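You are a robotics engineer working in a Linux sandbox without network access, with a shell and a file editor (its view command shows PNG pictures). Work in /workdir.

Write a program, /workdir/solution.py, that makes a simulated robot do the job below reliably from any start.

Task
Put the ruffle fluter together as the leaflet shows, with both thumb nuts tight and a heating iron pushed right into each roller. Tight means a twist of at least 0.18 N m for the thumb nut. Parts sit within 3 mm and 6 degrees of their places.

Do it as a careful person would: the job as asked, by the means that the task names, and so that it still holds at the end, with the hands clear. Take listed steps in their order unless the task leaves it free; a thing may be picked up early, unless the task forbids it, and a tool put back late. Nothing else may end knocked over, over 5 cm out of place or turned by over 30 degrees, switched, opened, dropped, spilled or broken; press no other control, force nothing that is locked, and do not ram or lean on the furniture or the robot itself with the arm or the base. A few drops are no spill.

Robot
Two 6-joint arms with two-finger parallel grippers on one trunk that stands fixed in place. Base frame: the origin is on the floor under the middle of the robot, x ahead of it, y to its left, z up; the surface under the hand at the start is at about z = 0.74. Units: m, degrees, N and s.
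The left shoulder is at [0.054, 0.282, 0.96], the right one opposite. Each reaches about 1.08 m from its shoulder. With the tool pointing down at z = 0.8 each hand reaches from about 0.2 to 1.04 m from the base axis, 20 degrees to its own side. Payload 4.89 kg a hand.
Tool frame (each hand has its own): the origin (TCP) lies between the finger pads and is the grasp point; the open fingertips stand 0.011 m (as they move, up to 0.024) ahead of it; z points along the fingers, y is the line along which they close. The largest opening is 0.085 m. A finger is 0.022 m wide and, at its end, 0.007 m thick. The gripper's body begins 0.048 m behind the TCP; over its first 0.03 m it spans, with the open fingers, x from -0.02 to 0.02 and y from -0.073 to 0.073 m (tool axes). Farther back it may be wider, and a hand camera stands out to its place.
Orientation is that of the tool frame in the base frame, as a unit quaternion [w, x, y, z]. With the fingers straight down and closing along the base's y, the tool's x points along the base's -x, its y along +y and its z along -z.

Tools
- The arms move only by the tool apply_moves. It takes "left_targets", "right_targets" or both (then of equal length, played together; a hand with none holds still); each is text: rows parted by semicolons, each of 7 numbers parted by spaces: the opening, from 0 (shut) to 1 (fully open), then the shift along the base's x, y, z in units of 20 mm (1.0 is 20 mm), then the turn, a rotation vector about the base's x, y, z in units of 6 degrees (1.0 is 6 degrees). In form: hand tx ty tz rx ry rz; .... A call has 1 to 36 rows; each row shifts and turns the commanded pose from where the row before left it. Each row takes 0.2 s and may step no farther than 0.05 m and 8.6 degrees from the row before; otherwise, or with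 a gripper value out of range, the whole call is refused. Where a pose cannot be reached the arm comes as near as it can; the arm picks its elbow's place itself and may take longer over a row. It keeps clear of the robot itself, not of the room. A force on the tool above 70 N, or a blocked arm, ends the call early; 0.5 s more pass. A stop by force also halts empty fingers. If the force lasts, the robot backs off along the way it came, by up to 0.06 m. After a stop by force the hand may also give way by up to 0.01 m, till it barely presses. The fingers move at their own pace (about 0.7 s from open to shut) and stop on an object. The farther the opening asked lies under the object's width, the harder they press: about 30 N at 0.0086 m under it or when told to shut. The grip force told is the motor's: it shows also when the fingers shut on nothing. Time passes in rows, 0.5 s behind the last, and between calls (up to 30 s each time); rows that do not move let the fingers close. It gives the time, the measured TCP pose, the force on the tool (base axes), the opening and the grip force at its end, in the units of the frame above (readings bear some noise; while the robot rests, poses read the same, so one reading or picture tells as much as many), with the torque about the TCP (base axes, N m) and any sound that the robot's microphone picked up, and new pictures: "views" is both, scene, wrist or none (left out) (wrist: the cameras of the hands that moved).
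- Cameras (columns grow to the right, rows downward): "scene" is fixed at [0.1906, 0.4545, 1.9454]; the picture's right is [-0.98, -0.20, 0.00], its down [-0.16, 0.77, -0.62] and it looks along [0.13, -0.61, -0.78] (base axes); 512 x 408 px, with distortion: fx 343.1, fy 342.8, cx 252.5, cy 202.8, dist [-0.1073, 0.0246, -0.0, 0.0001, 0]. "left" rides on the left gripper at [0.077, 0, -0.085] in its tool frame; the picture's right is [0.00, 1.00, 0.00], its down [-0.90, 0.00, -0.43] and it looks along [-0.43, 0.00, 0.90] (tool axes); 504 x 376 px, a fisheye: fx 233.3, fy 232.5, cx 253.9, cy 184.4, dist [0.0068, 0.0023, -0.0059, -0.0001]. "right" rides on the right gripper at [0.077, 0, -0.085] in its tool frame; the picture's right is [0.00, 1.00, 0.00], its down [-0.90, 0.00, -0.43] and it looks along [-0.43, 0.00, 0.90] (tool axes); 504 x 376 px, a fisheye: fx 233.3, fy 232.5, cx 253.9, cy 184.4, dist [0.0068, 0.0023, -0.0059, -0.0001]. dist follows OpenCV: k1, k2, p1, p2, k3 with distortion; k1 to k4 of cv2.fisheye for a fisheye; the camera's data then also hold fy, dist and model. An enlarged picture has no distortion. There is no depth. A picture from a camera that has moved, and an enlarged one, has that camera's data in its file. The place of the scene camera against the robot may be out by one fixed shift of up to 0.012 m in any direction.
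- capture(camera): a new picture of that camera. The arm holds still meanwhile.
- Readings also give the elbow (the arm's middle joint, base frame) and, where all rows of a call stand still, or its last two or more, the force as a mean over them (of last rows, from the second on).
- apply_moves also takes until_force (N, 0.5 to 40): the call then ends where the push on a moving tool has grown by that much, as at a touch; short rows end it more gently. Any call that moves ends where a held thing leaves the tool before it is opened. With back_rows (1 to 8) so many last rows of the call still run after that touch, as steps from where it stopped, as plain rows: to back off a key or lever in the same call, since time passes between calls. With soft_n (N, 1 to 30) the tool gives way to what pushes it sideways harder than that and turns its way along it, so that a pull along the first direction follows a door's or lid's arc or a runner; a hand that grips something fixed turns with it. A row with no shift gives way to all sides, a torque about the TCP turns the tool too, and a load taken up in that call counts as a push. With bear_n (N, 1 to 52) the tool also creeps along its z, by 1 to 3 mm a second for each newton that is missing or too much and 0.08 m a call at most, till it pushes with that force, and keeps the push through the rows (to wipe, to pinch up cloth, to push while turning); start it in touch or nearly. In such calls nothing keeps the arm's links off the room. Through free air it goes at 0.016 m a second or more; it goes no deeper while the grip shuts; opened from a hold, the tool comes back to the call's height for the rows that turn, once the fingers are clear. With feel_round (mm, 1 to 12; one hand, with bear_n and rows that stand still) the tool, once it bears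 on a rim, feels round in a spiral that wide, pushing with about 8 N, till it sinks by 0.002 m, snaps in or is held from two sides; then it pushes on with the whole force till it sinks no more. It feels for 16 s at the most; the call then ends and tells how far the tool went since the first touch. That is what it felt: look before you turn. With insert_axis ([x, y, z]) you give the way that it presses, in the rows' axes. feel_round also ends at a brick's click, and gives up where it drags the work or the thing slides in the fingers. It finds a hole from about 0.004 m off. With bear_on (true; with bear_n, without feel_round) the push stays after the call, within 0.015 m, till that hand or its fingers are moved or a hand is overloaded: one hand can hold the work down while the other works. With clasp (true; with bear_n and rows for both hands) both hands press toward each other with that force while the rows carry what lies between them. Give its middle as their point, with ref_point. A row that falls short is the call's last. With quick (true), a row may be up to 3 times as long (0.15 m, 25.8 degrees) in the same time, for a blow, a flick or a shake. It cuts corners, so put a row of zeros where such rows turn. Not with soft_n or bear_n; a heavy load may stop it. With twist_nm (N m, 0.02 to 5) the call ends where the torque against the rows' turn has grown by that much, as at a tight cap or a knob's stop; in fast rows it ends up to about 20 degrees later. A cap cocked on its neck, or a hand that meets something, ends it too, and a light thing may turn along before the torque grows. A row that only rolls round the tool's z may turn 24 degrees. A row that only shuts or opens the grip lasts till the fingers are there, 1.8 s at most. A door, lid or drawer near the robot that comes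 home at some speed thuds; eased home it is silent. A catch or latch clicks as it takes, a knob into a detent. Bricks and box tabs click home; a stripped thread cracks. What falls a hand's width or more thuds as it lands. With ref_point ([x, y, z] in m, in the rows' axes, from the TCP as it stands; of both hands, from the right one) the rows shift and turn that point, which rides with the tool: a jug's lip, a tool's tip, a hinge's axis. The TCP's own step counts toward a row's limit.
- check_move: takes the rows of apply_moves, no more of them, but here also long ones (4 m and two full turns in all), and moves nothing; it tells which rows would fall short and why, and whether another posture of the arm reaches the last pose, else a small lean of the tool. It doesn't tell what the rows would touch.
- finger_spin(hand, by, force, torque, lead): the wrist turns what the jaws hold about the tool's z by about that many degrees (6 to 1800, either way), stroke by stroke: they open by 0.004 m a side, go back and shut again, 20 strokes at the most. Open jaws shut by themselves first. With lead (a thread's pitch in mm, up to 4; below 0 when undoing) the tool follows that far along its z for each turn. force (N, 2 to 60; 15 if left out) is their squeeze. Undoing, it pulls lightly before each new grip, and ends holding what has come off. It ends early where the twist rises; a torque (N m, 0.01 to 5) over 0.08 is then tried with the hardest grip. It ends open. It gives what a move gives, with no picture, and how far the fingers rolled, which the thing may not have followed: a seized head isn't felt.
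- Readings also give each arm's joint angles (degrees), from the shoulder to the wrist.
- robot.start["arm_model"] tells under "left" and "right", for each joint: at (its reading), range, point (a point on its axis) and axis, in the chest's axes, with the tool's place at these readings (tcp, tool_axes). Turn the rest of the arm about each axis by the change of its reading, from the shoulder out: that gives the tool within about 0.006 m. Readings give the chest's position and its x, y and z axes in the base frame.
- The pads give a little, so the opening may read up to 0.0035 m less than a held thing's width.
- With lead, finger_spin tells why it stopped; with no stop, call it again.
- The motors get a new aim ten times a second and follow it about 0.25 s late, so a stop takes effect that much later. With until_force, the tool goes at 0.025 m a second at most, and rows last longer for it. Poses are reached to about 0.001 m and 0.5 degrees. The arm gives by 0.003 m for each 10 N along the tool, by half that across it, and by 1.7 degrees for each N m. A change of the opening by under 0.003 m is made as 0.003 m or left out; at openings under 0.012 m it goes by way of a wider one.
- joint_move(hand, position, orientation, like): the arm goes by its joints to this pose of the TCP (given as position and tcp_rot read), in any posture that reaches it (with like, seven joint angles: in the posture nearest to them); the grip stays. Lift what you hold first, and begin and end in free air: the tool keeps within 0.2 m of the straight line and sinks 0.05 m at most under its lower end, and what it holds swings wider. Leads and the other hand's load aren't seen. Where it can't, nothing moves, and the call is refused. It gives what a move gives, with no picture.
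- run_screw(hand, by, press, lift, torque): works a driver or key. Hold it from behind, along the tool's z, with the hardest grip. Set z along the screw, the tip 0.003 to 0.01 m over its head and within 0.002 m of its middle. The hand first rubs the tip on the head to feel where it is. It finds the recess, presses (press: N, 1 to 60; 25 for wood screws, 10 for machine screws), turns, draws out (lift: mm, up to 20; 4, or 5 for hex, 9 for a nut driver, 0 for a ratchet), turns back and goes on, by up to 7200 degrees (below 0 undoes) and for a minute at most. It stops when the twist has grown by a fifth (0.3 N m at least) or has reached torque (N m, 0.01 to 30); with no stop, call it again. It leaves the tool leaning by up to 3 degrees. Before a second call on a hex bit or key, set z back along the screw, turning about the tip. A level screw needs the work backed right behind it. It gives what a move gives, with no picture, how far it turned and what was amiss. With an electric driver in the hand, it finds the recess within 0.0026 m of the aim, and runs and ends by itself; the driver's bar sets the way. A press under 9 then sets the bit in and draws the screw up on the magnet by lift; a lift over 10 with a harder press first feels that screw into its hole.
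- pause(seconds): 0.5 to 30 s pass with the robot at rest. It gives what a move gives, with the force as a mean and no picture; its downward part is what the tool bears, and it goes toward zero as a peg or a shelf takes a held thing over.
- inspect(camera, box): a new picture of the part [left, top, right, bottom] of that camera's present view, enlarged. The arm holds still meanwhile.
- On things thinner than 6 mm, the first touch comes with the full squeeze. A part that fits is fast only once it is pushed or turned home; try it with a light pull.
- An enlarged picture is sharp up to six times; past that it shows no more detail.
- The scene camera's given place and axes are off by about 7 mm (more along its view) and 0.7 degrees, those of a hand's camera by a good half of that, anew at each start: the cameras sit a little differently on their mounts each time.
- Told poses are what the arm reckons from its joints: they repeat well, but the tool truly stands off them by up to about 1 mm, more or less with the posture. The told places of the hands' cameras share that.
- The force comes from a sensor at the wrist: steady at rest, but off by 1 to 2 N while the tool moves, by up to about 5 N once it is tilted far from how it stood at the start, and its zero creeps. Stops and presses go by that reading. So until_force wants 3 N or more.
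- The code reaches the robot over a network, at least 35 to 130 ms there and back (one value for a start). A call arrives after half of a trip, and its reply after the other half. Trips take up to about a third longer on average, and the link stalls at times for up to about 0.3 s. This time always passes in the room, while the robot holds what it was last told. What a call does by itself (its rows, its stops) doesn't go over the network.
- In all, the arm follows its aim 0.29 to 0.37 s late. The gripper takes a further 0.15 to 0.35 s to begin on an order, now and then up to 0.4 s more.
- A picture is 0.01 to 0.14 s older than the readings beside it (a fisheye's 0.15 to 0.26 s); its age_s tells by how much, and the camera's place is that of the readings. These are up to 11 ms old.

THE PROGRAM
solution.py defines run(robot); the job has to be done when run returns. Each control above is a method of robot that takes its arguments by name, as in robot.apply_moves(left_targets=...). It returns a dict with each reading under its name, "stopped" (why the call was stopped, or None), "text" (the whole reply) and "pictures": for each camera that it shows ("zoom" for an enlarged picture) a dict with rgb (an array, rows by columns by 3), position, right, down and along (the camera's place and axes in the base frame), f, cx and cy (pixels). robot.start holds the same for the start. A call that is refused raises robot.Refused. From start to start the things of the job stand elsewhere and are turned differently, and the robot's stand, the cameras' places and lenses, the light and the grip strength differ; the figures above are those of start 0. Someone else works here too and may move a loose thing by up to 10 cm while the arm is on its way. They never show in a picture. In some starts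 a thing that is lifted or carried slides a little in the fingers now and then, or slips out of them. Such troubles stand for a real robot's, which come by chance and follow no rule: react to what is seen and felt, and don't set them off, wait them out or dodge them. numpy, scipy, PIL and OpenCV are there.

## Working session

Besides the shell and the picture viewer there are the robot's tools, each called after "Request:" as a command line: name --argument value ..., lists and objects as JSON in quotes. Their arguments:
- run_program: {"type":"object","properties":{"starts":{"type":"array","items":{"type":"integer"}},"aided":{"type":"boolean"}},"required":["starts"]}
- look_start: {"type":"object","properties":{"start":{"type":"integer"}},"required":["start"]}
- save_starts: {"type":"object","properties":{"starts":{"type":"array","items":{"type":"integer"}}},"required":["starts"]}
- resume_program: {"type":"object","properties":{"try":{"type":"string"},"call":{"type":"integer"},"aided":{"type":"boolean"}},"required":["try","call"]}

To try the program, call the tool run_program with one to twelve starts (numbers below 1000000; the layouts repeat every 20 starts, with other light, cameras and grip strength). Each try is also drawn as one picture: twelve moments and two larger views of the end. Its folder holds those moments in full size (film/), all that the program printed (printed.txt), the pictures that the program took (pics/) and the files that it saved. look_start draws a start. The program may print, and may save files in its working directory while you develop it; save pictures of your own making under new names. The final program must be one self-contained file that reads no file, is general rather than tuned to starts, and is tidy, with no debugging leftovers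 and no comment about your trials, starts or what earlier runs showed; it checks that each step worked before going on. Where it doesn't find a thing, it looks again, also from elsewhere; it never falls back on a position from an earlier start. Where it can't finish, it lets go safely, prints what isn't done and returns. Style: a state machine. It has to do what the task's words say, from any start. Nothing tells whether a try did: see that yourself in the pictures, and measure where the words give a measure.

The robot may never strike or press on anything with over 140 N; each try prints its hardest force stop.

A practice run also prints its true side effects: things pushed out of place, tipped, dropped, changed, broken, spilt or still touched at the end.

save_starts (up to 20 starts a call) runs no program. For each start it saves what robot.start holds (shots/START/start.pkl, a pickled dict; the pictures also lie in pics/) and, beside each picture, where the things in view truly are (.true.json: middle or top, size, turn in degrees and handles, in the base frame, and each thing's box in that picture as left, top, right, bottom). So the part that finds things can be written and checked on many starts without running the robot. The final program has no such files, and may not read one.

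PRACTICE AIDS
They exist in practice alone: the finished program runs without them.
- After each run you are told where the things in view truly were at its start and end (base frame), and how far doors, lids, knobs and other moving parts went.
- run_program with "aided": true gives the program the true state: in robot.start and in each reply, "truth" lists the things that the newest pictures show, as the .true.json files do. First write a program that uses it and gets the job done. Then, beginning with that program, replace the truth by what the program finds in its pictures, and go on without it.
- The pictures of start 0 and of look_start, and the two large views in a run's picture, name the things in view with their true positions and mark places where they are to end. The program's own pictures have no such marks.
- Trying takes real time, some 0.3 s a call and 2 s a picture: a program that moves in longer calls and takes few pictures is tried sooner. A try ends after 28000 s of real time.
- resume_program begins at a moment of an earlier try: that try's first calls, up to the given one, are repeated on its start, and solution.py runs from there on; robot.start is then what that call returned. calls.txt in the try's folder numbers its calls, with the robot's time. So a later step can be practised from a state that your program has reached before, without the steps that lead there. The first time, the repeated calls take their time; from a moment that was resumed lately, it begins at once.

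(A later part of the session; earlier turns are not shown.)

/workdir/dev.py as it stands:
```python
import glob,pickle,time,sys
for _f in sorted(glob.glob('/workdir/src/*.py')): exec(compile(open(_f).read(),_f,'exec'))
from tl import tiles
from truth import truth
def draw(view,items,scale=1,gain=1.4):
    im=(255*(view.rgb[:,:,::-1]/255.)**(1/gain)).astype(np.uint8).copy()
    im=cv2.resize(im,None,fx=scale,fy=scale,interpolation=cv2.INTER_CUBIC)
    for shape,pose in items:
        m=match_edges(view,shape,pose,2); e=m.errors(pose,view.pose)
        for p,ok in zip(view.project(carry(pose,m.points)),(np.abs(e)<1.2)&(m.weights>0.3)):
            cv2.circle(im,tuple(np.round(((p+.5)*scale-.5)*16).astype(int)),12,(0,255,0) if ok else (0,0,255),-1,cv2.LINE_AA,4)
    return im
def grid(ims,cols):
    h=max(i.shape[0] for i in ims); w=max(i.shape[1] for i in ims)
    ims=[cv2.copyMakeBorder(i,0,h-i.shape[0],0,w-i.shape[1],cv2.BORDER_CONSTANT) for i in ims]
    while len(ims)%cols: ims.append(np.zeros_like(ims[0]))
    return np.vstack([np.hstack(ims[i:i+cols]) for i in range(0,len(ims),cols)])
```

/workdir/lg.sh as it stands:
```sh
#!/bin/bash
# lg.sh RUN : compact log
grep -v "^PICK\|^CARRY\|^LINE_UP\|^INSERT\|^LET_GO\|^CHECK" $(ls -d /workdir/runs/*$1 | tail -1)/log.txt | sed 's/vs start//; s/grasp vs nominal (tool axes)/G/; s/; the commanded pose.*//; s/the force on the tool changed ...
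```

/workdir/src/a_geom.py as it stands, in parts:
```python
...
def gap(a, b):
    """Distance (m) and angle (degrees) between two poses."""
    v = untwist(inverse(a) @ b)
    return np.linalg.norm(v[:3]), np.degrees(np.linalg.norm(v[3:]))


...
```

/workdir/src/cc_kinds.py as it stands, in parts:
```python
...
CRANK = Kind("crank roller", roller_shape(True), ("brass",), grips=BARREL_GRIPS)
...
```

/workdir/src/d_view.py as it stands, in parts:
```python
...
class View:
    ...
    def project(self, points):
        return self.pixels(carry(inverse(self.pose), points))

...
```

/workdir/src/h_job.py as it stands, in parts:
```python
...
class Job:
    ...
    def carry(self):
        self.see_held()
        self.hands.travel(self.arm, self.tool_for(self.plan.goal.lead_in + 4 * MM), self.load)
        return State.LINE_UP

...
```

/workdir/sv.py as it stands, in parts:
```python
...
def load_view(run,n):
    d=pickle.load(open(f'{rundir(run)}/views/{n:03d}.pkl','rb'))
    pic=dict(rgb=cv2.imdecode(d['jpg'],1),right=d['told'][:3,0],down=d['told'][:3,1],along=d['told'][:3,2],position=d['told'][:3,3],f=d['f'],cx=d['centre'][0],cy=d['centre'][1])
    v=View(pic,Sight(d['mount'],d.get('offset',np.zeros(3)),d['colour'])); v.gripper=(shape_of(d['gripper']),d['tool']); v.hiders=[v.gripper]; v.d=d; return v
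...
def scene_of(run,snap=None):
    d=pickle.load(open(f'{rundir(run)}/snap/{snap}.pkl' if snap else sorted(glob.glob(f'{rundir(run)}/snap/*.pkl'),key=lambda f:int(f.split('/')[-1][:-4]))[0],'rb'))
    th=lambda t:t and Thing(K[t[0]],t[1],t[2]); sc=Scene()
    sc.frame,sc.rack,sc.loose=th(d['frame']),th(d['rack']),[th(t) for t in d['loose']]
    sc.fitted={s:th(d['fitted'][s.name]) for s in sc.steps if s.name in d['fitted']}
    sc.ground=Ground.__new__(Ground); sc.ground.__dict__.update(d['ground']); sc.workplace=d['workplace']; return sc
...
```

Request:
run_program --starts '[23,24,25,27,28,29,32,36]'

```text
start 23: the program ran to its end; ended at 2108 s after 901 calls; force stops 0; side effects: none; picture: runs/022_start23/film.png
truly, at the start (base frame, m): half bearing middle [0.523, -0.027, 0.748], turned -143.0 degrees; half bearing middle [0.486, 0.072, 0.748], turned -120.0 degrees; double bearing middle [0.748, -0.001, 0.755], turned -154.0 degrees; rubber buffer middle [0.563, -0.088, 0.747], turned -4.0 degrees; half bearing middle [0.575, 0.283, 0.748], turned -121.0 degrees; half bearing middle [0.553, 0.079, 0.748], turned -80.0 degrees; double bearing middle [0.792, 0.012, 0.755], turned 179.0 degrees; rubber buffer middle [0.465, -0.159, 0.747], turned 50.0 degrees; crank roller middle [0.65, -0.273, 0.774], turned -110.0 degrees; plain roller middle [0.713, -0.275, 0.784], turned -110.0 degrees; heating iron middle [0.768, -0.279, 0.774], turned -110.0 degrees; heating iron middle [0.81, -0.294, 0.774], turned -110.0 degrees; fluter yoke middle [0.741, 0.143, 0.753], turned 157.0 degrees; feed block middle [0.804, -0.079, 0.767], turned 170.0 degrees; thumb nut middle [0.824, 0.06, 0.748], turned -13.0 degrees; thumb nut middle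 [0.839, -0.165, 0.748], turned 62.0 degrees
truly, at the end (base frame, m): half bearing middle [0.65, -0.128, 0.782], turned -90.0 degrees; half bearing middle [0.65, -0.012, 0.828], turned 90.0 degrees; double bearing middle [0.65, -0.128, 0.805], turned 90.0 degrees; rubber buffer middle [0.65, -0.128, 0.843], turned 90.0 degrees; half bearing middle [0.65, -0.012, 0.782], turned -90.0 degrees; half bearing middle [0.65, -0.128, 0.828], turned 90.0 degrees; double bearing middle [0.65, -0.012, 0.805], turned -90.0 degrees; rubber buffer middle [0.65, -0.012, 0.843], turned 90.0 degrees; crank roller middle [0.65, -0.091, 0.779], turned -90.0 degrees; plain roller middle [0.65, -0.071, 0.819], turned -90.0 degrees; heating iron middle [0.65, -0.036, 0.789], turned -90.0 degrees; heating iron middle [0.65, -0.036, 0.819], turned -90.0 degrees; fluter yoke middle [0.65, -0.069, 0.863], turned -90.0 degrees; feed block middle [0.605, -0.07, 0.779], turned 90.0 degrees; thumb nut middle [0.669, -0.128, 0.864], turned 7.0 degrees; thumb nut middle [0.669, -0.012, 0.864], turned -140.0 degrees
PICK: the crank roller is not where it was seen
CHECK: the plain roller is not to be seen in its place
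The fluter is put together.
calls 901 views 167 clock 2107.9 real 2113

start 24: the program ran to its end; ended at 1559 s after 898 calls; force stops 0; side effects: none; picture: runs/022_start24/film.png
truly, at the start (base frame, m): half bearing middle [0.567, 0.247, 0.748], turned -143.0 degrees; half bearing middle [0.687, 0.236, 0.748], turned -67.0 degrees; double bearing middle [0.694, 0.375, 0.755], turned -13.0 degrees; rubber buffer middle [0.573, 0.365, 0.747], turned 10.0 degrees; half bearing middle [0.654, 0.088, 0.748], turned -27.0 degrees; half bearing middle [0.697, 0.158, 0.748], turned -71.0 degrees; double bearing middle [0.882, 0.362, 0.755], turned -86.0 degrees; rubber buffer middle [0.782, 0.193, 0.747], turned 139.0 degrees; crank roller middle [0.688, -0.122, 0.758], turned -88.0 degrees; plain roller middle [0.842, -0.233, 0.784], turned -94.0 degrees; heating iron middle [0.896, -0.222, 0.774], turned -94.0 degrees; heating iron middle [0.94, -0.225, 0.774], turned -94.0 degrees; fluter yoke middle [0.886, 0.106, 0.753], turned -140.0 degrees; feed block middle [0.808, 0.325, 0.767], turned 153.0 degrees; thumb nut middle [0.799, -0.073, 0.748], turned 64.0 degrees; thumb nut middle [0.751, -0.121, 0.748], turned -5.0 degrees
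truly, at the end (base frame, m): half bearing middle [0.567, 0.247, 0.748], turned -143.0 degrees; half bearing middle [0.687, 0.236, 0.748], turned -67.0 degrees; double bearing middle [0.694, 0.375, 0.755], turned -13.0 degrees; rubber buffer middle [0.573, 0.365, 0.747], turned 10.0 degrees; half bearing middle [0.654, 0.088, 0.748], turned -27.0 degrees; half bearing middle [0.697, 0.158, 0.748], turned -71.0 degrees; double bearing middle [0.882, 0.362, 0.755], turned -86.0 degrees; rubber buffer middle [0.782, 0.193, 0.747], turned 139.0 degrees; crank roller middle [0.688, -0.122, 0.758], turned -88.0 degrees; plain roller middle [0.842, -0.233, 0.784], turned -94.0 degrees; heating iron middle [0.896, -0.222, 0.774], turned -94.0 degrees; heating iron middle [0.94, -0.225, 0.774], turned -94.0 degrees; fluter yoke middle [0.886, 0.106, 0.753], turned -140.0 degrees; feed block middle [0.808, 0.325, 0.767], turned 153.0 degrees; thumb nut middle [0.799, -0.073, 0.748], turned 64.0 degrees; thumb nut middle [0.751, -0.121, 0.748], turned -5.0 degrees
SURVEY: there is no place to look from
SURVEY: there is no place to look from
SURVEY: there is no place to look from
SURVEY: there is no place to look from
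SURVEY: there is no place to look from
SURVEY: there is no place to look from
SURVEY: there is no place to look from
SURVEY: there is no place to look from
SURVEY: there is no place to look from
SURVEY: there is no place to look from
SURVEY: there is no place to look from
SURVEY: there is no place to look from
SURVEY: there is no place to look from
SURVEY: there is no place to look from
SURVEY: there is no place to look from
SURVEY: there is no place to look from
Not done: left lower half bearing, right lower half bearing, crank roller, left double bearing, right double bearing, plain roller, left upper half bearing, right upper half bearing, left rubber buffer, right rubber buffer, yoke, left thumb nut, right thumb nut, feed block, lower heating iron, upper heating iron
calls 898 views 288 clock 1558.8 real 1288

start 25: the program ran to its end; ended at 2250 s after 938 calls; force stops 0; side effects: none; picture: runs/022_start25/film.png
truly, at the start (base frame, m): half bearing middle [0.403, 0.315, 0.748], turned -15.0 degrees; half bearing middle [0.616, 0.113, 0.748], turned -109.0 degrees; double bearing middle [0.393, 0.11, 0.755], turned 73.0 degrees; rubber buffer middle [0.634, 0.281, 0.747], turned 153.0 degrees; half bearing middle [0.465, 0.194, 0.748], turned 141.0 degrees; half bearing middle [0.412, -0.033, 0.748], turned -124.0 degrees; double bearing middle [0.709, 0.268, 0.755], turned -109.0 degrees; rubber buffer middle [0.76, -0.059, 0.747], turned 61.0 degrees; crank roller middle [0.444, -0.249, 0.763], turned -58.0 degrees; plain roller middle [0.574, -0.318, 0.784], turned -90.0 degrees; heating iron middle [0.627, -0.302, 0.774], turned -90.0 degrees; heating iron middle [0.672, -0.302, 0.774], turned -90.0 degrees; fluter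 yoke middle [0.73, 0.149, 0.753], turned 23.0 degrees; feed block middle [0.703, 0.028, 0.767], turned -29.0 degrees; thumb nut middle [0.692, -0.131, 0.748], turned -20.0 degrees; thumb nut middle [0.612, -0.197, 0.748], turned 126.0 degrees
truly, at the end (base frame, m): half bearing middle [0.6, -0.128, 0.782], turned 90.0 degrees; half bearing middle [0.6, -0.012, 0.828], turned 90.0 degrees; double bearing middle [0.6, -0.128, 0.805], turned -90.0 degrees; rubber buffer middle [0.6, -0.012, 0.843], turned -90.0 degrees; half bearing middle [0.6, -0.011, 0.782], turned -90.0 degrees; half bearing middle [0.6, -0.128, 0.828], turned -90.0 degrees; double bearing middle [0.6, -0.011, 0.805], turned -90.0 degrees; rubber buffer middle [0.6, -0.128, 0.843], turned -90.0 degrees; crank roller middle [0.61, -0.052, 0.818], turned 90.0 degrees; plain roller middle [0.6, -0.071, 0.79], turned 90.0 degrees; heating iron middle [0.4, -0.085, 0.746], turned -135.0 degrees; heating iron middle [0.6, -0.036, 0.789], turned -90.0 degrees; fluter yoke middle [0.601, -0.069, 0.863], turned -90.0 degrees; feed block middle [0.555, -0.07, 0.779], turned 89.0 degrees; thumb nut middle [0.619, -0.012, 0.864], turned -165.0 degrees; thumb nut middle [0.619, -0.128, 0.864], turned 138.0 degrees
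PICK: the rubber buffer is not where it was seen
LINE_UP: the heating iron has slid too far in the fingers
LINE_UP: the heating iron has slid too far in the fingers
LINE_UP: the heating iron has slid too far in the fingers
LINE_UP: the heating iron has slid too far in the fingers
LINE_UP: the heating iron has slid too far in the fingers
LINE_UP: the heating iron has slid too far in the fingers
LINE_UP: the heating iron has slid too far in the fingers
LINE_UP: the heating iron has slid too far in the fingers
Not done: upper heating iron
calls 938 views 175 clock 2249.6 real 2677

start 27: the program ran to its end; ended at 1826 s after 793 calls; force stops 0; side effects: none; picture: runs/022_start27/film.png
truly, at the start (base frame, m): half bearing middle [0.513, -0.08, 0.748], turned -48.0 degrees; half bearing middle [0.463, -0.03, 0.748], turned -88.0 degrees; double bearing middle [0.638, 0.142, 0.755], turned -119.0 degrees; rubber buffer middle [0.562, 0.179, 0.747], turned 59.0 degrees; half bearing middle [0.799, -0.061, 0.748], turned 62.0 degrees; half bearing middle [0.646, 0.052, 0.748], turned -59.0 degrees; double bearing middle [0.846, 0.049, 0.755], turned 62.0 degrees; rubber buffer middle [0.744, -0.225, 0.747], turned -52.0 degrees; crank roller middle [0.529, -0.322, 0.755], turned 123.0 degrees; plain roller middle [0.741, -0.375, 0.784], turned -77.0 degrees; heating iron middle [0.789, -0.348, 0.774], turned -77.0 degrees; heating iron middle [0.833, -0.338, 0.774], turned -77.0 degrees; fluter yoke middle [0.806, 0.154, 0.753], turned 103.0 degrees; feed block middle [0.498, -0.134, 0.767], turned -171.0 degrees; thumb nut middle [0.765, -0.174, 0.748], turned 174.0 degrees; thumb nut middle [0.733, -0.129, 0.748], turned -109.0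 degrees
truly, at the end (base frame, m): half bearing middle [0.65, -0.178, 0.782], turned 90.0 degrees; half bearing middle [0.65, -0.062, 0.828], turned -90.0 degrees; double bearing middle [0.65, -0.062, 0.805], turned 90.0 degrees; rubber buffer middle [0.65, -0.178, 0.843], turned -90.0 degrees; half bearing middle [0.65, -0.062, 0.782], turned -90.0 degrees; half bearing middle [0.65, -0.178, 0.828], turned 90.0 degrees; double bearing middle [0.65, -0.178, 0.805], turned 90.0 degrees; rubber buffer middle [0.65, -0.061, 0.843], turned -90.0 degrees; crank roller middle [0.651, -0.14, 0.779], turned -90.0 degrees; plain roller middle [0.65, -0.121, 0.819], turned -90.0 degrees; heating iron middle [0.65, -0.086, 0.789], turned -90.0 degrees; heating iron middle [0.65, -0.086, 0.819], turned -90.0 degrees; fluter yoke middle [0.65, -0.119, 0.863], turned -90.0 degrees; feed block middle [0.605, -0.12, 0.779], turned -90.0 degrees; thumb nut middle [0.669, -0.062, 0.864], turned -62.0 degrees; thumb nut middle [0.669, -0.178, 0.864], turned 126.0 degrees
PICK: the right hand was stopped: stopped in row 4 (right hand): the held thing left the tool; the commanded pose is now the measured one
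CARRY: the left hand was stopped: stopped in row 9 (left hand): the held thing left the tool; the commanded pose is now the measured one
INSERT: the double bearing does not go in
CARRY: the right hand was stopped: stopped in row 6 (right hand): the held thing left the tool; the commanded pose is now the measured one
The fluter is put together.
calls 793 views 139 clock 1826.0 real 1880

start 28: the program ran to its end; ended at 1529 s after 898 calls; force stops 0; side effects: none; picture: runs/022_start28/film.png
truly, at the start (base frame, m): half bearing middle [0.727, 0.143, 0.748], turned 121.0 degrees; half bearing middle [0.645, 0.22, 0.748], turned -97.0 degrees; double bearing middle [0.578, 0.011, 0.755], turned 17.0 degrees; rubber buffer middle [0.999, 0.3, 0.747], turned -43.0 degrees; half bearing middle [0.698, 0.271, 0.748], turned 18.0 degrees; half bearing middle [0.546, 0.114, 0.748], turned -81.0 degrees; double bearing middle [0.723, 0.4, 0.755], turned 175.0 degrees; rubber buffer middle [0.832, 0.14, 0.747], turned -17.0 degrees; crank roller middle [0.602, -0.16, 0.755], turned 80.0 degrees; plain roller middle [0.842, -0.177, 0.784], turned -105.0 degrees; heating iron middle [0.897, -0.177, 0.774], turned -105.0 degrees; heating iron middle [0.941, -0.189, 0.774], turned -105.0 degrees; fluter yoke middle [0.918, 0.19, 0.753], turned 78.0 degrees; feed block middle [0.842, 0.048, 0.767], turned 125.0 degrees; thumb nut middle [0.9, -0.031, 0.748], turned 4.0 degrees; thumb nut middle [0.825, -0.06, 0.748], turned 46.0 degrees
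truly, at the end (base frame, m): half bearing middle [0.727, 0.143, 0.748], turned 121.0 degrees; half bearing middle [0.645, 0.22, 0.748], turned -97.0 degrees; double bearing middle [0.578, 0.011, 0.755], turned 17.0 degrees; rubber buffer middle [0.999, 0.3, 0.747], turned -43.0 degrees; half bearing middle [0.698, 0.271, 0.748], turned 18.0 degrees; half bearing middle [0.546, 0.114, 0.748], turned -81.0 degrees; double bearing middle [0.723, 0.4, 0.755], turned 175.0 degrees; rubber buffer middle [0.832, 0.14, 0.747], turned -17.0 degrees; crank roller middle [0.602, -0.16, 0.755], turned 80.0 degrees; plain roller middle [0.842, -0.177, 0.784], turned -105.0 degrees; heating iron middle [0.897, -0.177, 0.774], turned -105.0 degrees; heating iron middle [0.941, -0.189, 0.774], turned -105.0 degrees; fluter yoke middle [0.918, 0.19, 0.753], turned 78.0 degrees; feed block middle [0.842, 0.048, 0.767], turned 125.0 degrees; thumb nut middle [0.9, -0.031, 0.748], turned 4.0 degrees; thumb nut middle [0.825, -0.06, 0.748], turned 46.0 degrees
SURVEY: there is no place to look from
SURVEY: there is no place to look from
SURVEY: there is no place to look from
SURVEY: there is no place to look from
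SURVEY: there is no place to look from
SURVEY: there is no place to look from
SURVEY: there is no place to look from
SURVEY: there is no place to look from
SURVEY: there is no place to look from
SURVEY: there is no place to look from
SURVEY: there is no place to look from
SURVEY: there is no place to look from
SURVEY: there is no place to look from
SURVEY: there is no place to look from
SURVEY: there is no place to look from
SURVEY: there is no place to look from
Not done: left lower half bearing, right lower half bearing, crank roller, left double bearing, right double bearing, plain roller, left upper half bearing, right upper half bearing, left rubber buffer, right rubber buffer, yoke, left thumb nut, right thumb nut, feed block, lower heating iron, upper heating iron
calls 898 views 288 clock 1529.2 real 1261

start 29: the program ran to its end; ended at 1765 s after 789 calls; force stops 0; side effects: none; picture: runs/022_start29/film.png
truly, at the start (base frame, m): half bearing middle [0.602, 0.05, 0.748], turned -64.0 degrees; half bearing middle [0.541, 0.173, 0.748], turned -73.0 degrees; double bearing middle [0.792, 0.086, 0.755], turned 50.0 degrees; rubber buffer middle [0.484, 0.399, 0.747], turned -90.0 degrees; half bearing middle [0.838, 0.355, 0.748], turned 44.0 degrees; half bearing middle [0.673, 0.154, 0.748], turned -120.0 degrees; double bearing middle [0.794, 0.406, 0.755], turned -45.0 degrees; rubber buffer middle [0.504, 0.045, 0.747], turned -5.0 degrees; crank roller middle [0.512, -0.132, 0.755], turned 169.0 degrees; plain roller middle [0.763, -0.206, 0.784], turned -68.0 degrees; heating iron middle [0.806, -0.172, 0.774], turned -68.0 degrees; heating iron middle [0.847, -0.155, 0.774], turned -68.0 degrees; fluter yoke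 middle [0.804, 0.219, 0.753], turned 164.0 degrees; feed block middle [0.576, -0.023, 0.767], turned -76.0 degrees; thumb nut middle [0.866, 0.108, 0.748], turned -59.0 degrees; thumb nut middle [0.826, 0.005, 0.748], turned -149.0 degrees
truly, at the end (base frame, m): half bearing middle [0.7, -0.028, 0.782], turned -90.0 degrees; half bearing middle [0.65, 0.14, 0.749], turned -19.0 degrees; double bearing middle [0.7, 0.088, 0.805], turned 90.0 degrees; rubber buffer middle [0.484, 0.399, 0.747], turned -90.0 degrees; half bearing middle [0.7, 0.088, 0.782], turned -90.0 degrees; half bearing middle [0.7, 0.088, 0.828], turned 90.0 degrees; double bearing middle [0.7, -0.028, 0.805], turned 90.0 degrees; rubber buffer middle [0.504, 0.045, 0.747], turned -5.0 degrees; crank roller middle [0.7, 0.011, 0.779], turned -90.0 degrees; plain roller middle [0.7, 0.03, 0.82], turned 90.0 degrees; heating iron middle [0.806, -0.172, 0.774], turned -68.0 degrees; heating iron middle [0.847, -0.155, 0.774], turned -68.0 degrees; fluter yoke middle [0.804, 0.219, 0.753], turned 164.0 degrees; feed block middle [0.576, -0.023, 0.767], turned -76.0 degrees; thumb nut middle [0.866, 0.108, 0.748], turned -59.0 degrees; thumb nut middle [0.826, 0.005, 0.748], turned -149.0 degrees
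CARRY: the right hand was stopped: stopped in row 8 (right hand): the held thing left the tool; the commanded pose is now the measured one
CHOOSE: the half bearing cannot be taken where it lies
CHOOSE: the half bearing cannot be taken where it lies
CHOOSE: the half bearing cannot be taken where it lies
CHOOSE: the half bearing cannot be taken where it lies
CHOOSE: the half bearing cannot be taken where it lies
CHOOSE: the half bearing cannot be taken where it lies
CHOOSE: the half bearing cannot be taken where it lies
CHOOSE: the half bearing cannot be taken where it lies
Not done: right upper half bearing, left rubber buffer, right rubber buffer, yoke, left thumb nut, right thumb nut, feed block, lower heating iron, upper heating iron
calls 789 views 212 clock 1765.0 real 1867

start 32: the program ran to its end; ended at 1443 s after 568 calls; force stops 0; side effects: none; picture: runs/022_start32/film.png
truly, at the start (base frame, m): half bearing middle [0.751, 0.23, 0.748], turned 99.0 degrees; half bearing middle [0.569, 0.245, 0.748], turned -103.0 degrees; double bearing middle [0.783, 0.172, 0.755], turned -178.0 degrees; rubber buffer middle [0.838, 0.125, 0.747], turned -69.0 degrees; half bearing middle [0.559, 0.076, 0.748], turned 52.0 degrees; half bearing middle [0.504, 0.052, 0.748], turned -89.0 degrees; double bearing middle [0.598, 0.389, 0.755], turned 60.0 degrees; rubber buffer middle [0.516, 0.277, 0.747], turned 67.0 degrees; crank roller middle [0.714, -0.211, 0.774], turned -97.0 degrees; plain roller middle [0.776, -0.198, 0.784], turned -97.0 degrees; heating iron middle [0.83, -0.19, 0.774], turned -97.0 degrees; heating iron middle [0.875, -0.195, 0.774], turned -97.0 degrees; fluter yoke middle [0.876, 0.262, 0.753], turned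 -80.0 degrees; feed block middle [0.786, -0.06, 0.767], turned 115.0 degrees; thumb nut middle [0.847, 0.075, 0.748], turned 38.0 degrees; thumb nut middle [0.848, -0.056, 0.748], turned 136.0 degrees
truly, at the end (base frame, m): half bearing middle [0.7, -0.028, 0.782], turned 90.0 degrees; half bearing middle [0.7, -0.028, 0.828], turned 90.0 degrees; double bearing middle [0.7, -0.028, 0.805], turned -90.0 degrees; rubber buffer middle [0.7, -0.028, 0.843], turned -90.0 degrees; half bearing middle [0.7, 0.088, 0.782], turned 90.0 degrees; half bearing middle [0.7, 0.088, 0.828], turned -90.0 degrees; double bearing middle [0.7, 0.088, 0.805], turned -90.0 degrees; rubber buffer middle [0.7, 0.088, 0.843], turned 90.0 degrees; crank roller middle [0.701, 0.01, 0.779], turned -90.0 degrees; plain roller middle [0.7, 0.029, 0.819], turned -90.0 degrees; heating iron middle [0.7, 0.064, 0.789], turned -90.0 degrees; heating iron middle [0.7, 0.064, 0.819], turned -90.0 degrees; fluter yoke middle [0.701, 0.031, 0.863], turned 90.0 degrees; feed block middle [0.655, 0.03, 0.779], turned -90.0 degrees; thumb nut middle [0.719, 0.088, 0.864], turned -141.0 degrees; thumb nut middle [0.719, -0.028, 0.864], turned 3.0 degrees
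LINE_UP: the heating iron has slid too far in the fingers
The fluter is put together.
calls 568 views 104 clock 1442.7 real 1661

start 36: the program ran to its end; ended at 1622 s after 695 calls; force stops 0; side effects: none; picture: runs/022_start36/film.png
truly, at the start (base frame, m): half bearing middle [0.681, 0.319, 0.748], turned -9.0 degrees; half bearing middle [0.798, 0.172, 0.748], turned -124.0 degrees; double bearing middle [0.678, 0.265, 0.755], turned 101.0 degrees; rubber buffer middle [0.832, 0.016, 0.747], turned -160.0 degrees; half bearing middle [0.808, 0.09, 0.748], turned 63.0 degrees; half bearing middle [0.67, 0.156, 0.748], turned -86.0 degrees; double bearing middle [0.726, 0.107, 0.755], turned 88.0 degrees; rubber buffer middle [0.788, 0.239, 0.747], turned 99.0 degrees; crank roller middle [0.602, -0.154, 0.755], turned 163.0 degrees; plain roller middle [0.835, -0.277, 0.784], turned -101.0 degrees; heating iron middle [0.89, -0.273, 0.774], turned -101.0 degrees; heating iron middle [0.934, -0.282, 0.774], turned -101.0 degrees; fluter yoke middle [0.871, 0.289, 0.753], turned 75.0 degrees; feed block middle [0.937, 0.07, 0.767], turned 70.0 degrees; thumb nut middle [0.894, -0.132, 0.748], turned -117.0 degrees; thumb nut middle [0.942, -0.037, 0.748], turned -127.0 degrees
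truly, at the end (base frame, m): half bearing middle [0.75, 0.038, 0.782], turned -90.0 degrees; half bearing middle [0.75, 0.038, 0.828], turned -90.0 degrees; double bearing middle [0.75, 0.038, 0.805], turned 90.0 degrees; rubber buffer middle [0.75, -0.078, 0.843], turned -90.0 degrees; half bearing middle [0.75, -0.078, 0.782], turned -90.0 degrees; half bearing middle [0.75, -0.078, 0.828], turned 90.0 degrees; double bearing middle [0.75, -0.078, 0.805], turned 90.0 degrees; rubber buffer middle [0.75, 0.038, 0.843], turned 90.0 degrees; crank roller middle [0.75, -0.041, 0.779], turned -90.0 degrees; plain roller middle [0.75, -0.021, 0.819], turned 90.0 degrees; heating iron middle [0.75, 0.014, 0.789], turned -90.0 degrees; heating iron middle [0.75, 0.014, 0.819], turned -90.0 degrees; fluter yoke middle [0.751, -0.019, 0.863], turned -90.0 degrees; feed block middle [0.705, -0.02, 0.779], turned 89.0 degrees; thumb nut middle [0.769, 0.038, 0.864], turned -132.0 degrees; thumb nut middle [0.769, -0.078, 0.864], turned 24.0 degrees
PICK: the half bearing is not where it was seen
PICK: the left hand was stopped: stopped in row 4 (left hand): the held thing left the tool; the commanded pose is now the measured one
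LINE_UP: the heating iron has slid too far in the fingers
CARRY: the left hand was stopped: stopped in row 9 (left hand): the held thing left the tool; the commanded pose is now the measured one
The fluter is put together.
calls 695 views 126 clock 1621.5 real 1819
```

```bash
cd /workdir
./lg.sh 022_start24 | head -5; grep -h -A3 "^SURVEY call 0" runs/022*/log.txt | grep mount;  ./lg.sh 022_start25 | sed -n '4,22p' | grep -i "roller\|rack\|nut";  ./lg.sh 022_start25 | sed -n '/CHOOSE.*crank roller/,/CHOOSE.*left upper/p' | grep -v "double" | cut -c1-170 | head -70
```

```text
SURVEY call 0 view 0 t 0 
   !!! Trouble there is no place to look from
RECOVER call 57 view 18 t 97.4 
SURVEY call 57 view 18 t 97.4 
   !!! Trouble there is no place to look from
   mount right [1.0, 1.1, 2.3, -0.2, 0.1, 0.1] [0.5, 0.2, 0.7]
   mount left [0.3, -2.6, 9.3, 0.2, 0.2, 0.0] [-0.5, -0.2, -0.7]
   mount right [-1.5, 2.2, -4.2, 0.0, -0.1, -0.0] [-0.1, 0.4, 0.6]
   mount left [-1.5, 1.5, 6.1, 0.0, -0.2, -0.1] [0.1, -0.4, -0.6]
   mount right [0.8, 0.4, -6.0, 0.1, -0.1, -0.1] [0.3, -0.6, 1.5]
   mount left [2.3, 0.1, -1.1, 0.1, 0.3, 0.3] [-0.3, 0.6, -1.5]
   mount right [1.9, -1.2, 4.1, -0.1, 0.0, 0.1] [0.2, -0.3, 1.2]
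   mount left [4.2, -1.4, -4.2, -0.1, 0.5, 0.1] [-0.2, 0.3, -1.2]
   mount right [0.3, 0.6, -7.6, -0.1, -0.0, 0.1] [-0.2, 0.3, 1.1]
   mount left [0.7, 0.3, -2.2, -0.1, 0.1, 0.1] [0.2, -0.3, -1.1]
   mount right [-1.8, 0.4, 3.0, -0.1, -0.3, -0.1] [0.1, -0.3, 1.0]
   mount left [-0.2, 4.0, 3.9, -0.5, -0.2, -0.1] [-0.1, 0.3, -1.0]
    rack [0.5887 -0.3175 0.7603] yaw -89.5 up [0 0 1.0] q 1.0
    plain roller [0.4391 -0.2293 0.7551] yaw 121.8 up [-0.01 0.12 0.99] q 0.75
    crank roller [0.5812 -0.2994 0.7796] yaw 90.7 up [0 -0.8 0.6] q 0.67
    thumb nut [0.6121 -0.1975 0.7474] yaw 0 up [0 0 1.0] q 0.79
    thumb nut [0.693 -0.1315 0.7474] yaw 0 up [0 0 1.0] q 0.77
CHOOSE call 147 view 38 t 309.6 crank roller
   plan right thumb nut [0.612 -0.198 0.747] -> free spot tilts 0 0 grip [0 0 28.7] [0.5 0.87 0] open 37.4 standoff 0 cost 0.7 goalcost 0 cpu 0.8
   fit 38 thumb nut share 0.75 merit 52  [0.8 0.4 0] [0 0 -2.8]
   opening 24.8 G [0.9 0 -0.7] [0.2 0 0.3]
   fit 39 thumb nut share 0.87 merit 68  [0.2 0.8 -0.5] [0.1 -1.8 0]
   fit 39 thumb nut share 0.87 merit 68  [0 0 0.2] [0 -0.4 0]
   opening 24.8 G [0.9 0.8 -1.0] [0.3 -2.2 0.3]
   fit 40 thumb nut share 0.8 merit 56  [-0.5 -0.5 -0.2] [0 -3.3 0]
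   fit 40 thumb nut share 0.81 merit 58  [0 0 -0.6] [0 0.2 0]
   fit 40 frame share 0 merit 0  [0 0 0] [0 0 0]
   opening 24.8 G [0.9 0.3 -1.8] [0.3 -5.2 0.3]
   stop 169 right [0.488 0.0895 0.7676] stopped in row 8 (right hand): touch
   at [0.4 0.2 1.7] [0 0.1 0] force [-0.1 -0.3 0.4]
   at [0.4 0.2 1.7] [0 0.1 0] force [-0.1 -0.3 0.4]
   fit 41 frame share 0 merit 0  [0 0 0] [0 0 0]
   fit 41 thumb nut share 0.91 merit 94  [0.7 -0.2 2.6] [0.7 0.3 -0.2]
CHOOSE call 174 view 42 t 354.4 crank roller
   plan right crank roller [0.581 -0.299 0.78] -> crank roller tilts 23 30 grip [0 -7.2 12.5] [-1.0 0 0] open 41.0 standoff 0 cost 2.3 goalcost 0 cpu 0.1
   fit 42 crank roller share 0.51 merit 7  [0.1 -0.7 0] [0 0 -0.1]
   opening 29.6 G [1.1 0.1 0.5] [0.2 0.2 -0.3]
   fit 43 crank roller share 0.54 merit 17  [-0.1 0 0.5] [-0.1 0.2 0]
   fit 43 crank roller share 0.47 merit -7  [10.2 0.4 4.3] [0 9.2 0.6]
   fit 43 crank roller share 0.55 merit 19  [0 0 0] [-0.1 0.2 0]
   opening 29.6 G [1.1 0.1 0.9] [0 0.6 -0.2]
   fit 44 crank roller share 0.68 merit 53  [0 0.5 0] [0.2 -0.5 -0.1]
   fit 44 crank roller share 0.68 merit 53  [0 0.1 0.1] [0.1 0.1 -0.1]
   fit 44 frame share 0.69 merit 165  [0.6 0.2 0] [0 0 0]
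   opening 29.6 G [1.1 0.6 1.1] [0.3 0.2 -0.4]
   stop 195 right [0.5928 -0.0712 0.8027] stopped in row 7 (right hand): touch
   at [0.4 0.2 0.6] [-0.1 -0.3 0.1] force [0.9 0.4 -2.2]
   at [0.4 0.2 0.6] [-0.1 -0.3 0.1] force [0.9 0.4 -2.2]
CENTRE call 195 view 45 t 390.8 
   stop 196 right [0.5929 -0.0722 0.8025] stopped in row 6 (right hand): touch
   stop 197 right [0.5928 -0.0691 0.8028] stopped in row 10 (right hand): touch
   trim miss [-0.3 -0.25 0.2] y -70.5
   fit 45 frame share 0.77 merit 473  [0 0.1 0] [0 0 0]
   fit 45 crank roller share 0.41 merit -35  [0.5 -2.7 1.3] [-14.8 1.4 0.3]
   fit 46 frame share 0.74 merit 396  [0.1 -0.4 0] [0 0 0]
   fit 46 crank roller share 0.57 merit 30  [0.5 -0.9 0.2] [-0.7 -0.4 -0.6]
CHOOSE call 209 view 47 t 422.9 crank roller
   opening 18.7 G [-0.1 0 0.2] [0.1 0 -0.2]
   opening 18.7 G [-0.1 0.1 0.3] [-0.3 -0.6 0.1]
   fit 49 frame share 0.9 merit 160  [-0.1 -0.1 0] [0 0 0]
   opening 18.7 G [-0.1 0 0] [-0.4 0.3 -0.1]
   at [0.1 0 7.8] [0.1 -0.1 0.2] force [2.7 0.4 0.8]
   at [0.1 0 7.8] [0.1 -0.1 0.2] force [2.7 0.4 0.8]
   fit 50 frame share 0.76 merit 271  [0.6 -0.5 0] [0 0 0]
   opening 18.7 G [0.7 0 -0.7] [-0.1 0.1 -0.2]
   opening 18.7 G [0.7 0.1 -1.1] [0 0.3 0]
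   fit 53 frame share 0.8 merit 149  [-0.4 -0.2 0] [0 0 0]
   opening 18.7 G [0.7 -0.5 -0.6] [-0.2 0.4 0]
   at [-0.2 0.3 7.8] [-0.6 0.3 0.2] force [0 -0.4 0.1]
   at [-0.2 0.3 7.8] [-0.6 0.3 0.2] force [0 -0.4 0.1]
   fit 54 frame share 0.83 merit 205  [0 -0.6 0] [0 0 0]
CHOOSE call 262 view 55 t 520.5 plain roller
   plan right plain roller [0.439 -0.229 0.755] -> plain roller tilts 7 0 grip [0 0 14.5] [-1.0 0 0] open 41.0 standoff 0 cost 0.3 goalcost 0 cpu 0.1
   fit 55 plain roller share 0.72 merit 80  [0.6 0.2 0] [0 0 0]
   opening 29.6 G [-0.3 0 -1.0] [0.1 -0.2 0]
   fit 56 plain roller share 0.83 merit 108  [-0.4 0.2 0.8] [-0.1 -2.4 0]
   fit 56 plain roller share 0.74 merit 77  [0 0 -0.4] [0 -0.1 0]
   opening 29.6 G [-0.3 0.1 -0.6] [0 -2.6 0]
   fit 57 plain roller share 0.73 merit 71  [-0.5 0.2 -1.3] [0 -0.7 0]
   fit 57 plain roller share 0.67 merit 54  [0 0 -0.7] [0.1 0.6 -0.1]
   fit 57 frame share 0.7 merit 160  [0.3 0 0] [0 0 0]
   opening 29.6 G [-0.3 0.3 -2.6] [0 -2.7 -0.1]
   stop 283 right [0.6002 -0.07 0.8328] stopped in row 7 (right hand): touch
   at [-0.4 0.1 2.0] [0.3 0.2 0] force [-0.3 0.4 -2.0]
   at [-0.4 0.1 2.0] [0.3 0.2 0] force [-0.3 0.4 -2.0]
CENTRE call 283 view 58 t 558.5 
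   stop 284 right [0.5998 -0.0713 0.8329] stopped in row 7 (right hand): touch
```

```bash
cd /workdir && python3 sv.py 022_start25 22-25 42 46 -c 3 -s 0.8
```

```text
(no output)
```

View /workdir/v/a.png

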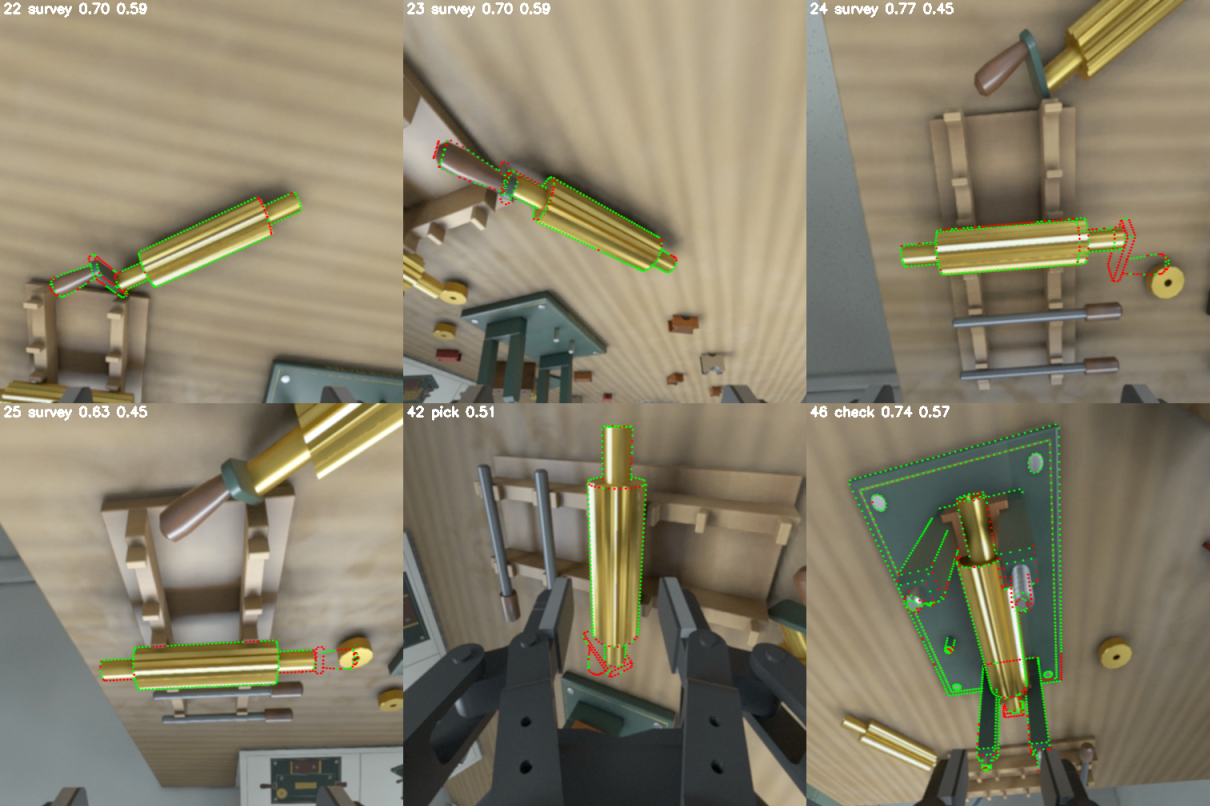

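```bash
cd /workdir && cat > t10.py <<'E'
from sv import *
ims=[]
for run in ('022_start23','022_start27','022_start29','022_start32','022_start36','022_start25'):
    sc=scene_of(run); c=[t for t in sc.loose if t.kind is CRANK][0]
    pose=c.pose
    if run.endswith('25'): pose=[f for f in load_view(run,22).d['fits'] if f[0]=='crank roller'][-1][1]
    k=0
    for n in range(22,28):
        v=load_view(run,n)
        if not any(f[0]=='crank roller' and gap(f[1],pose)[0]<.01 for f in v.d['fits']): continue
        im=draw(v,[(CRANK.shape,pose)],3); x,y=(v.project(carry(pose,(.085,0,-.012)))*3).astype(int)
        im=cv2.copyMakeBorder(im,200,200,200,200,0); ims.append(im[y+50:y+350,x+50:x+350])
cv2.imwrite('v/a.png',grid(ims,4))
E
python3 t10.py
```

```text
(no output)
```

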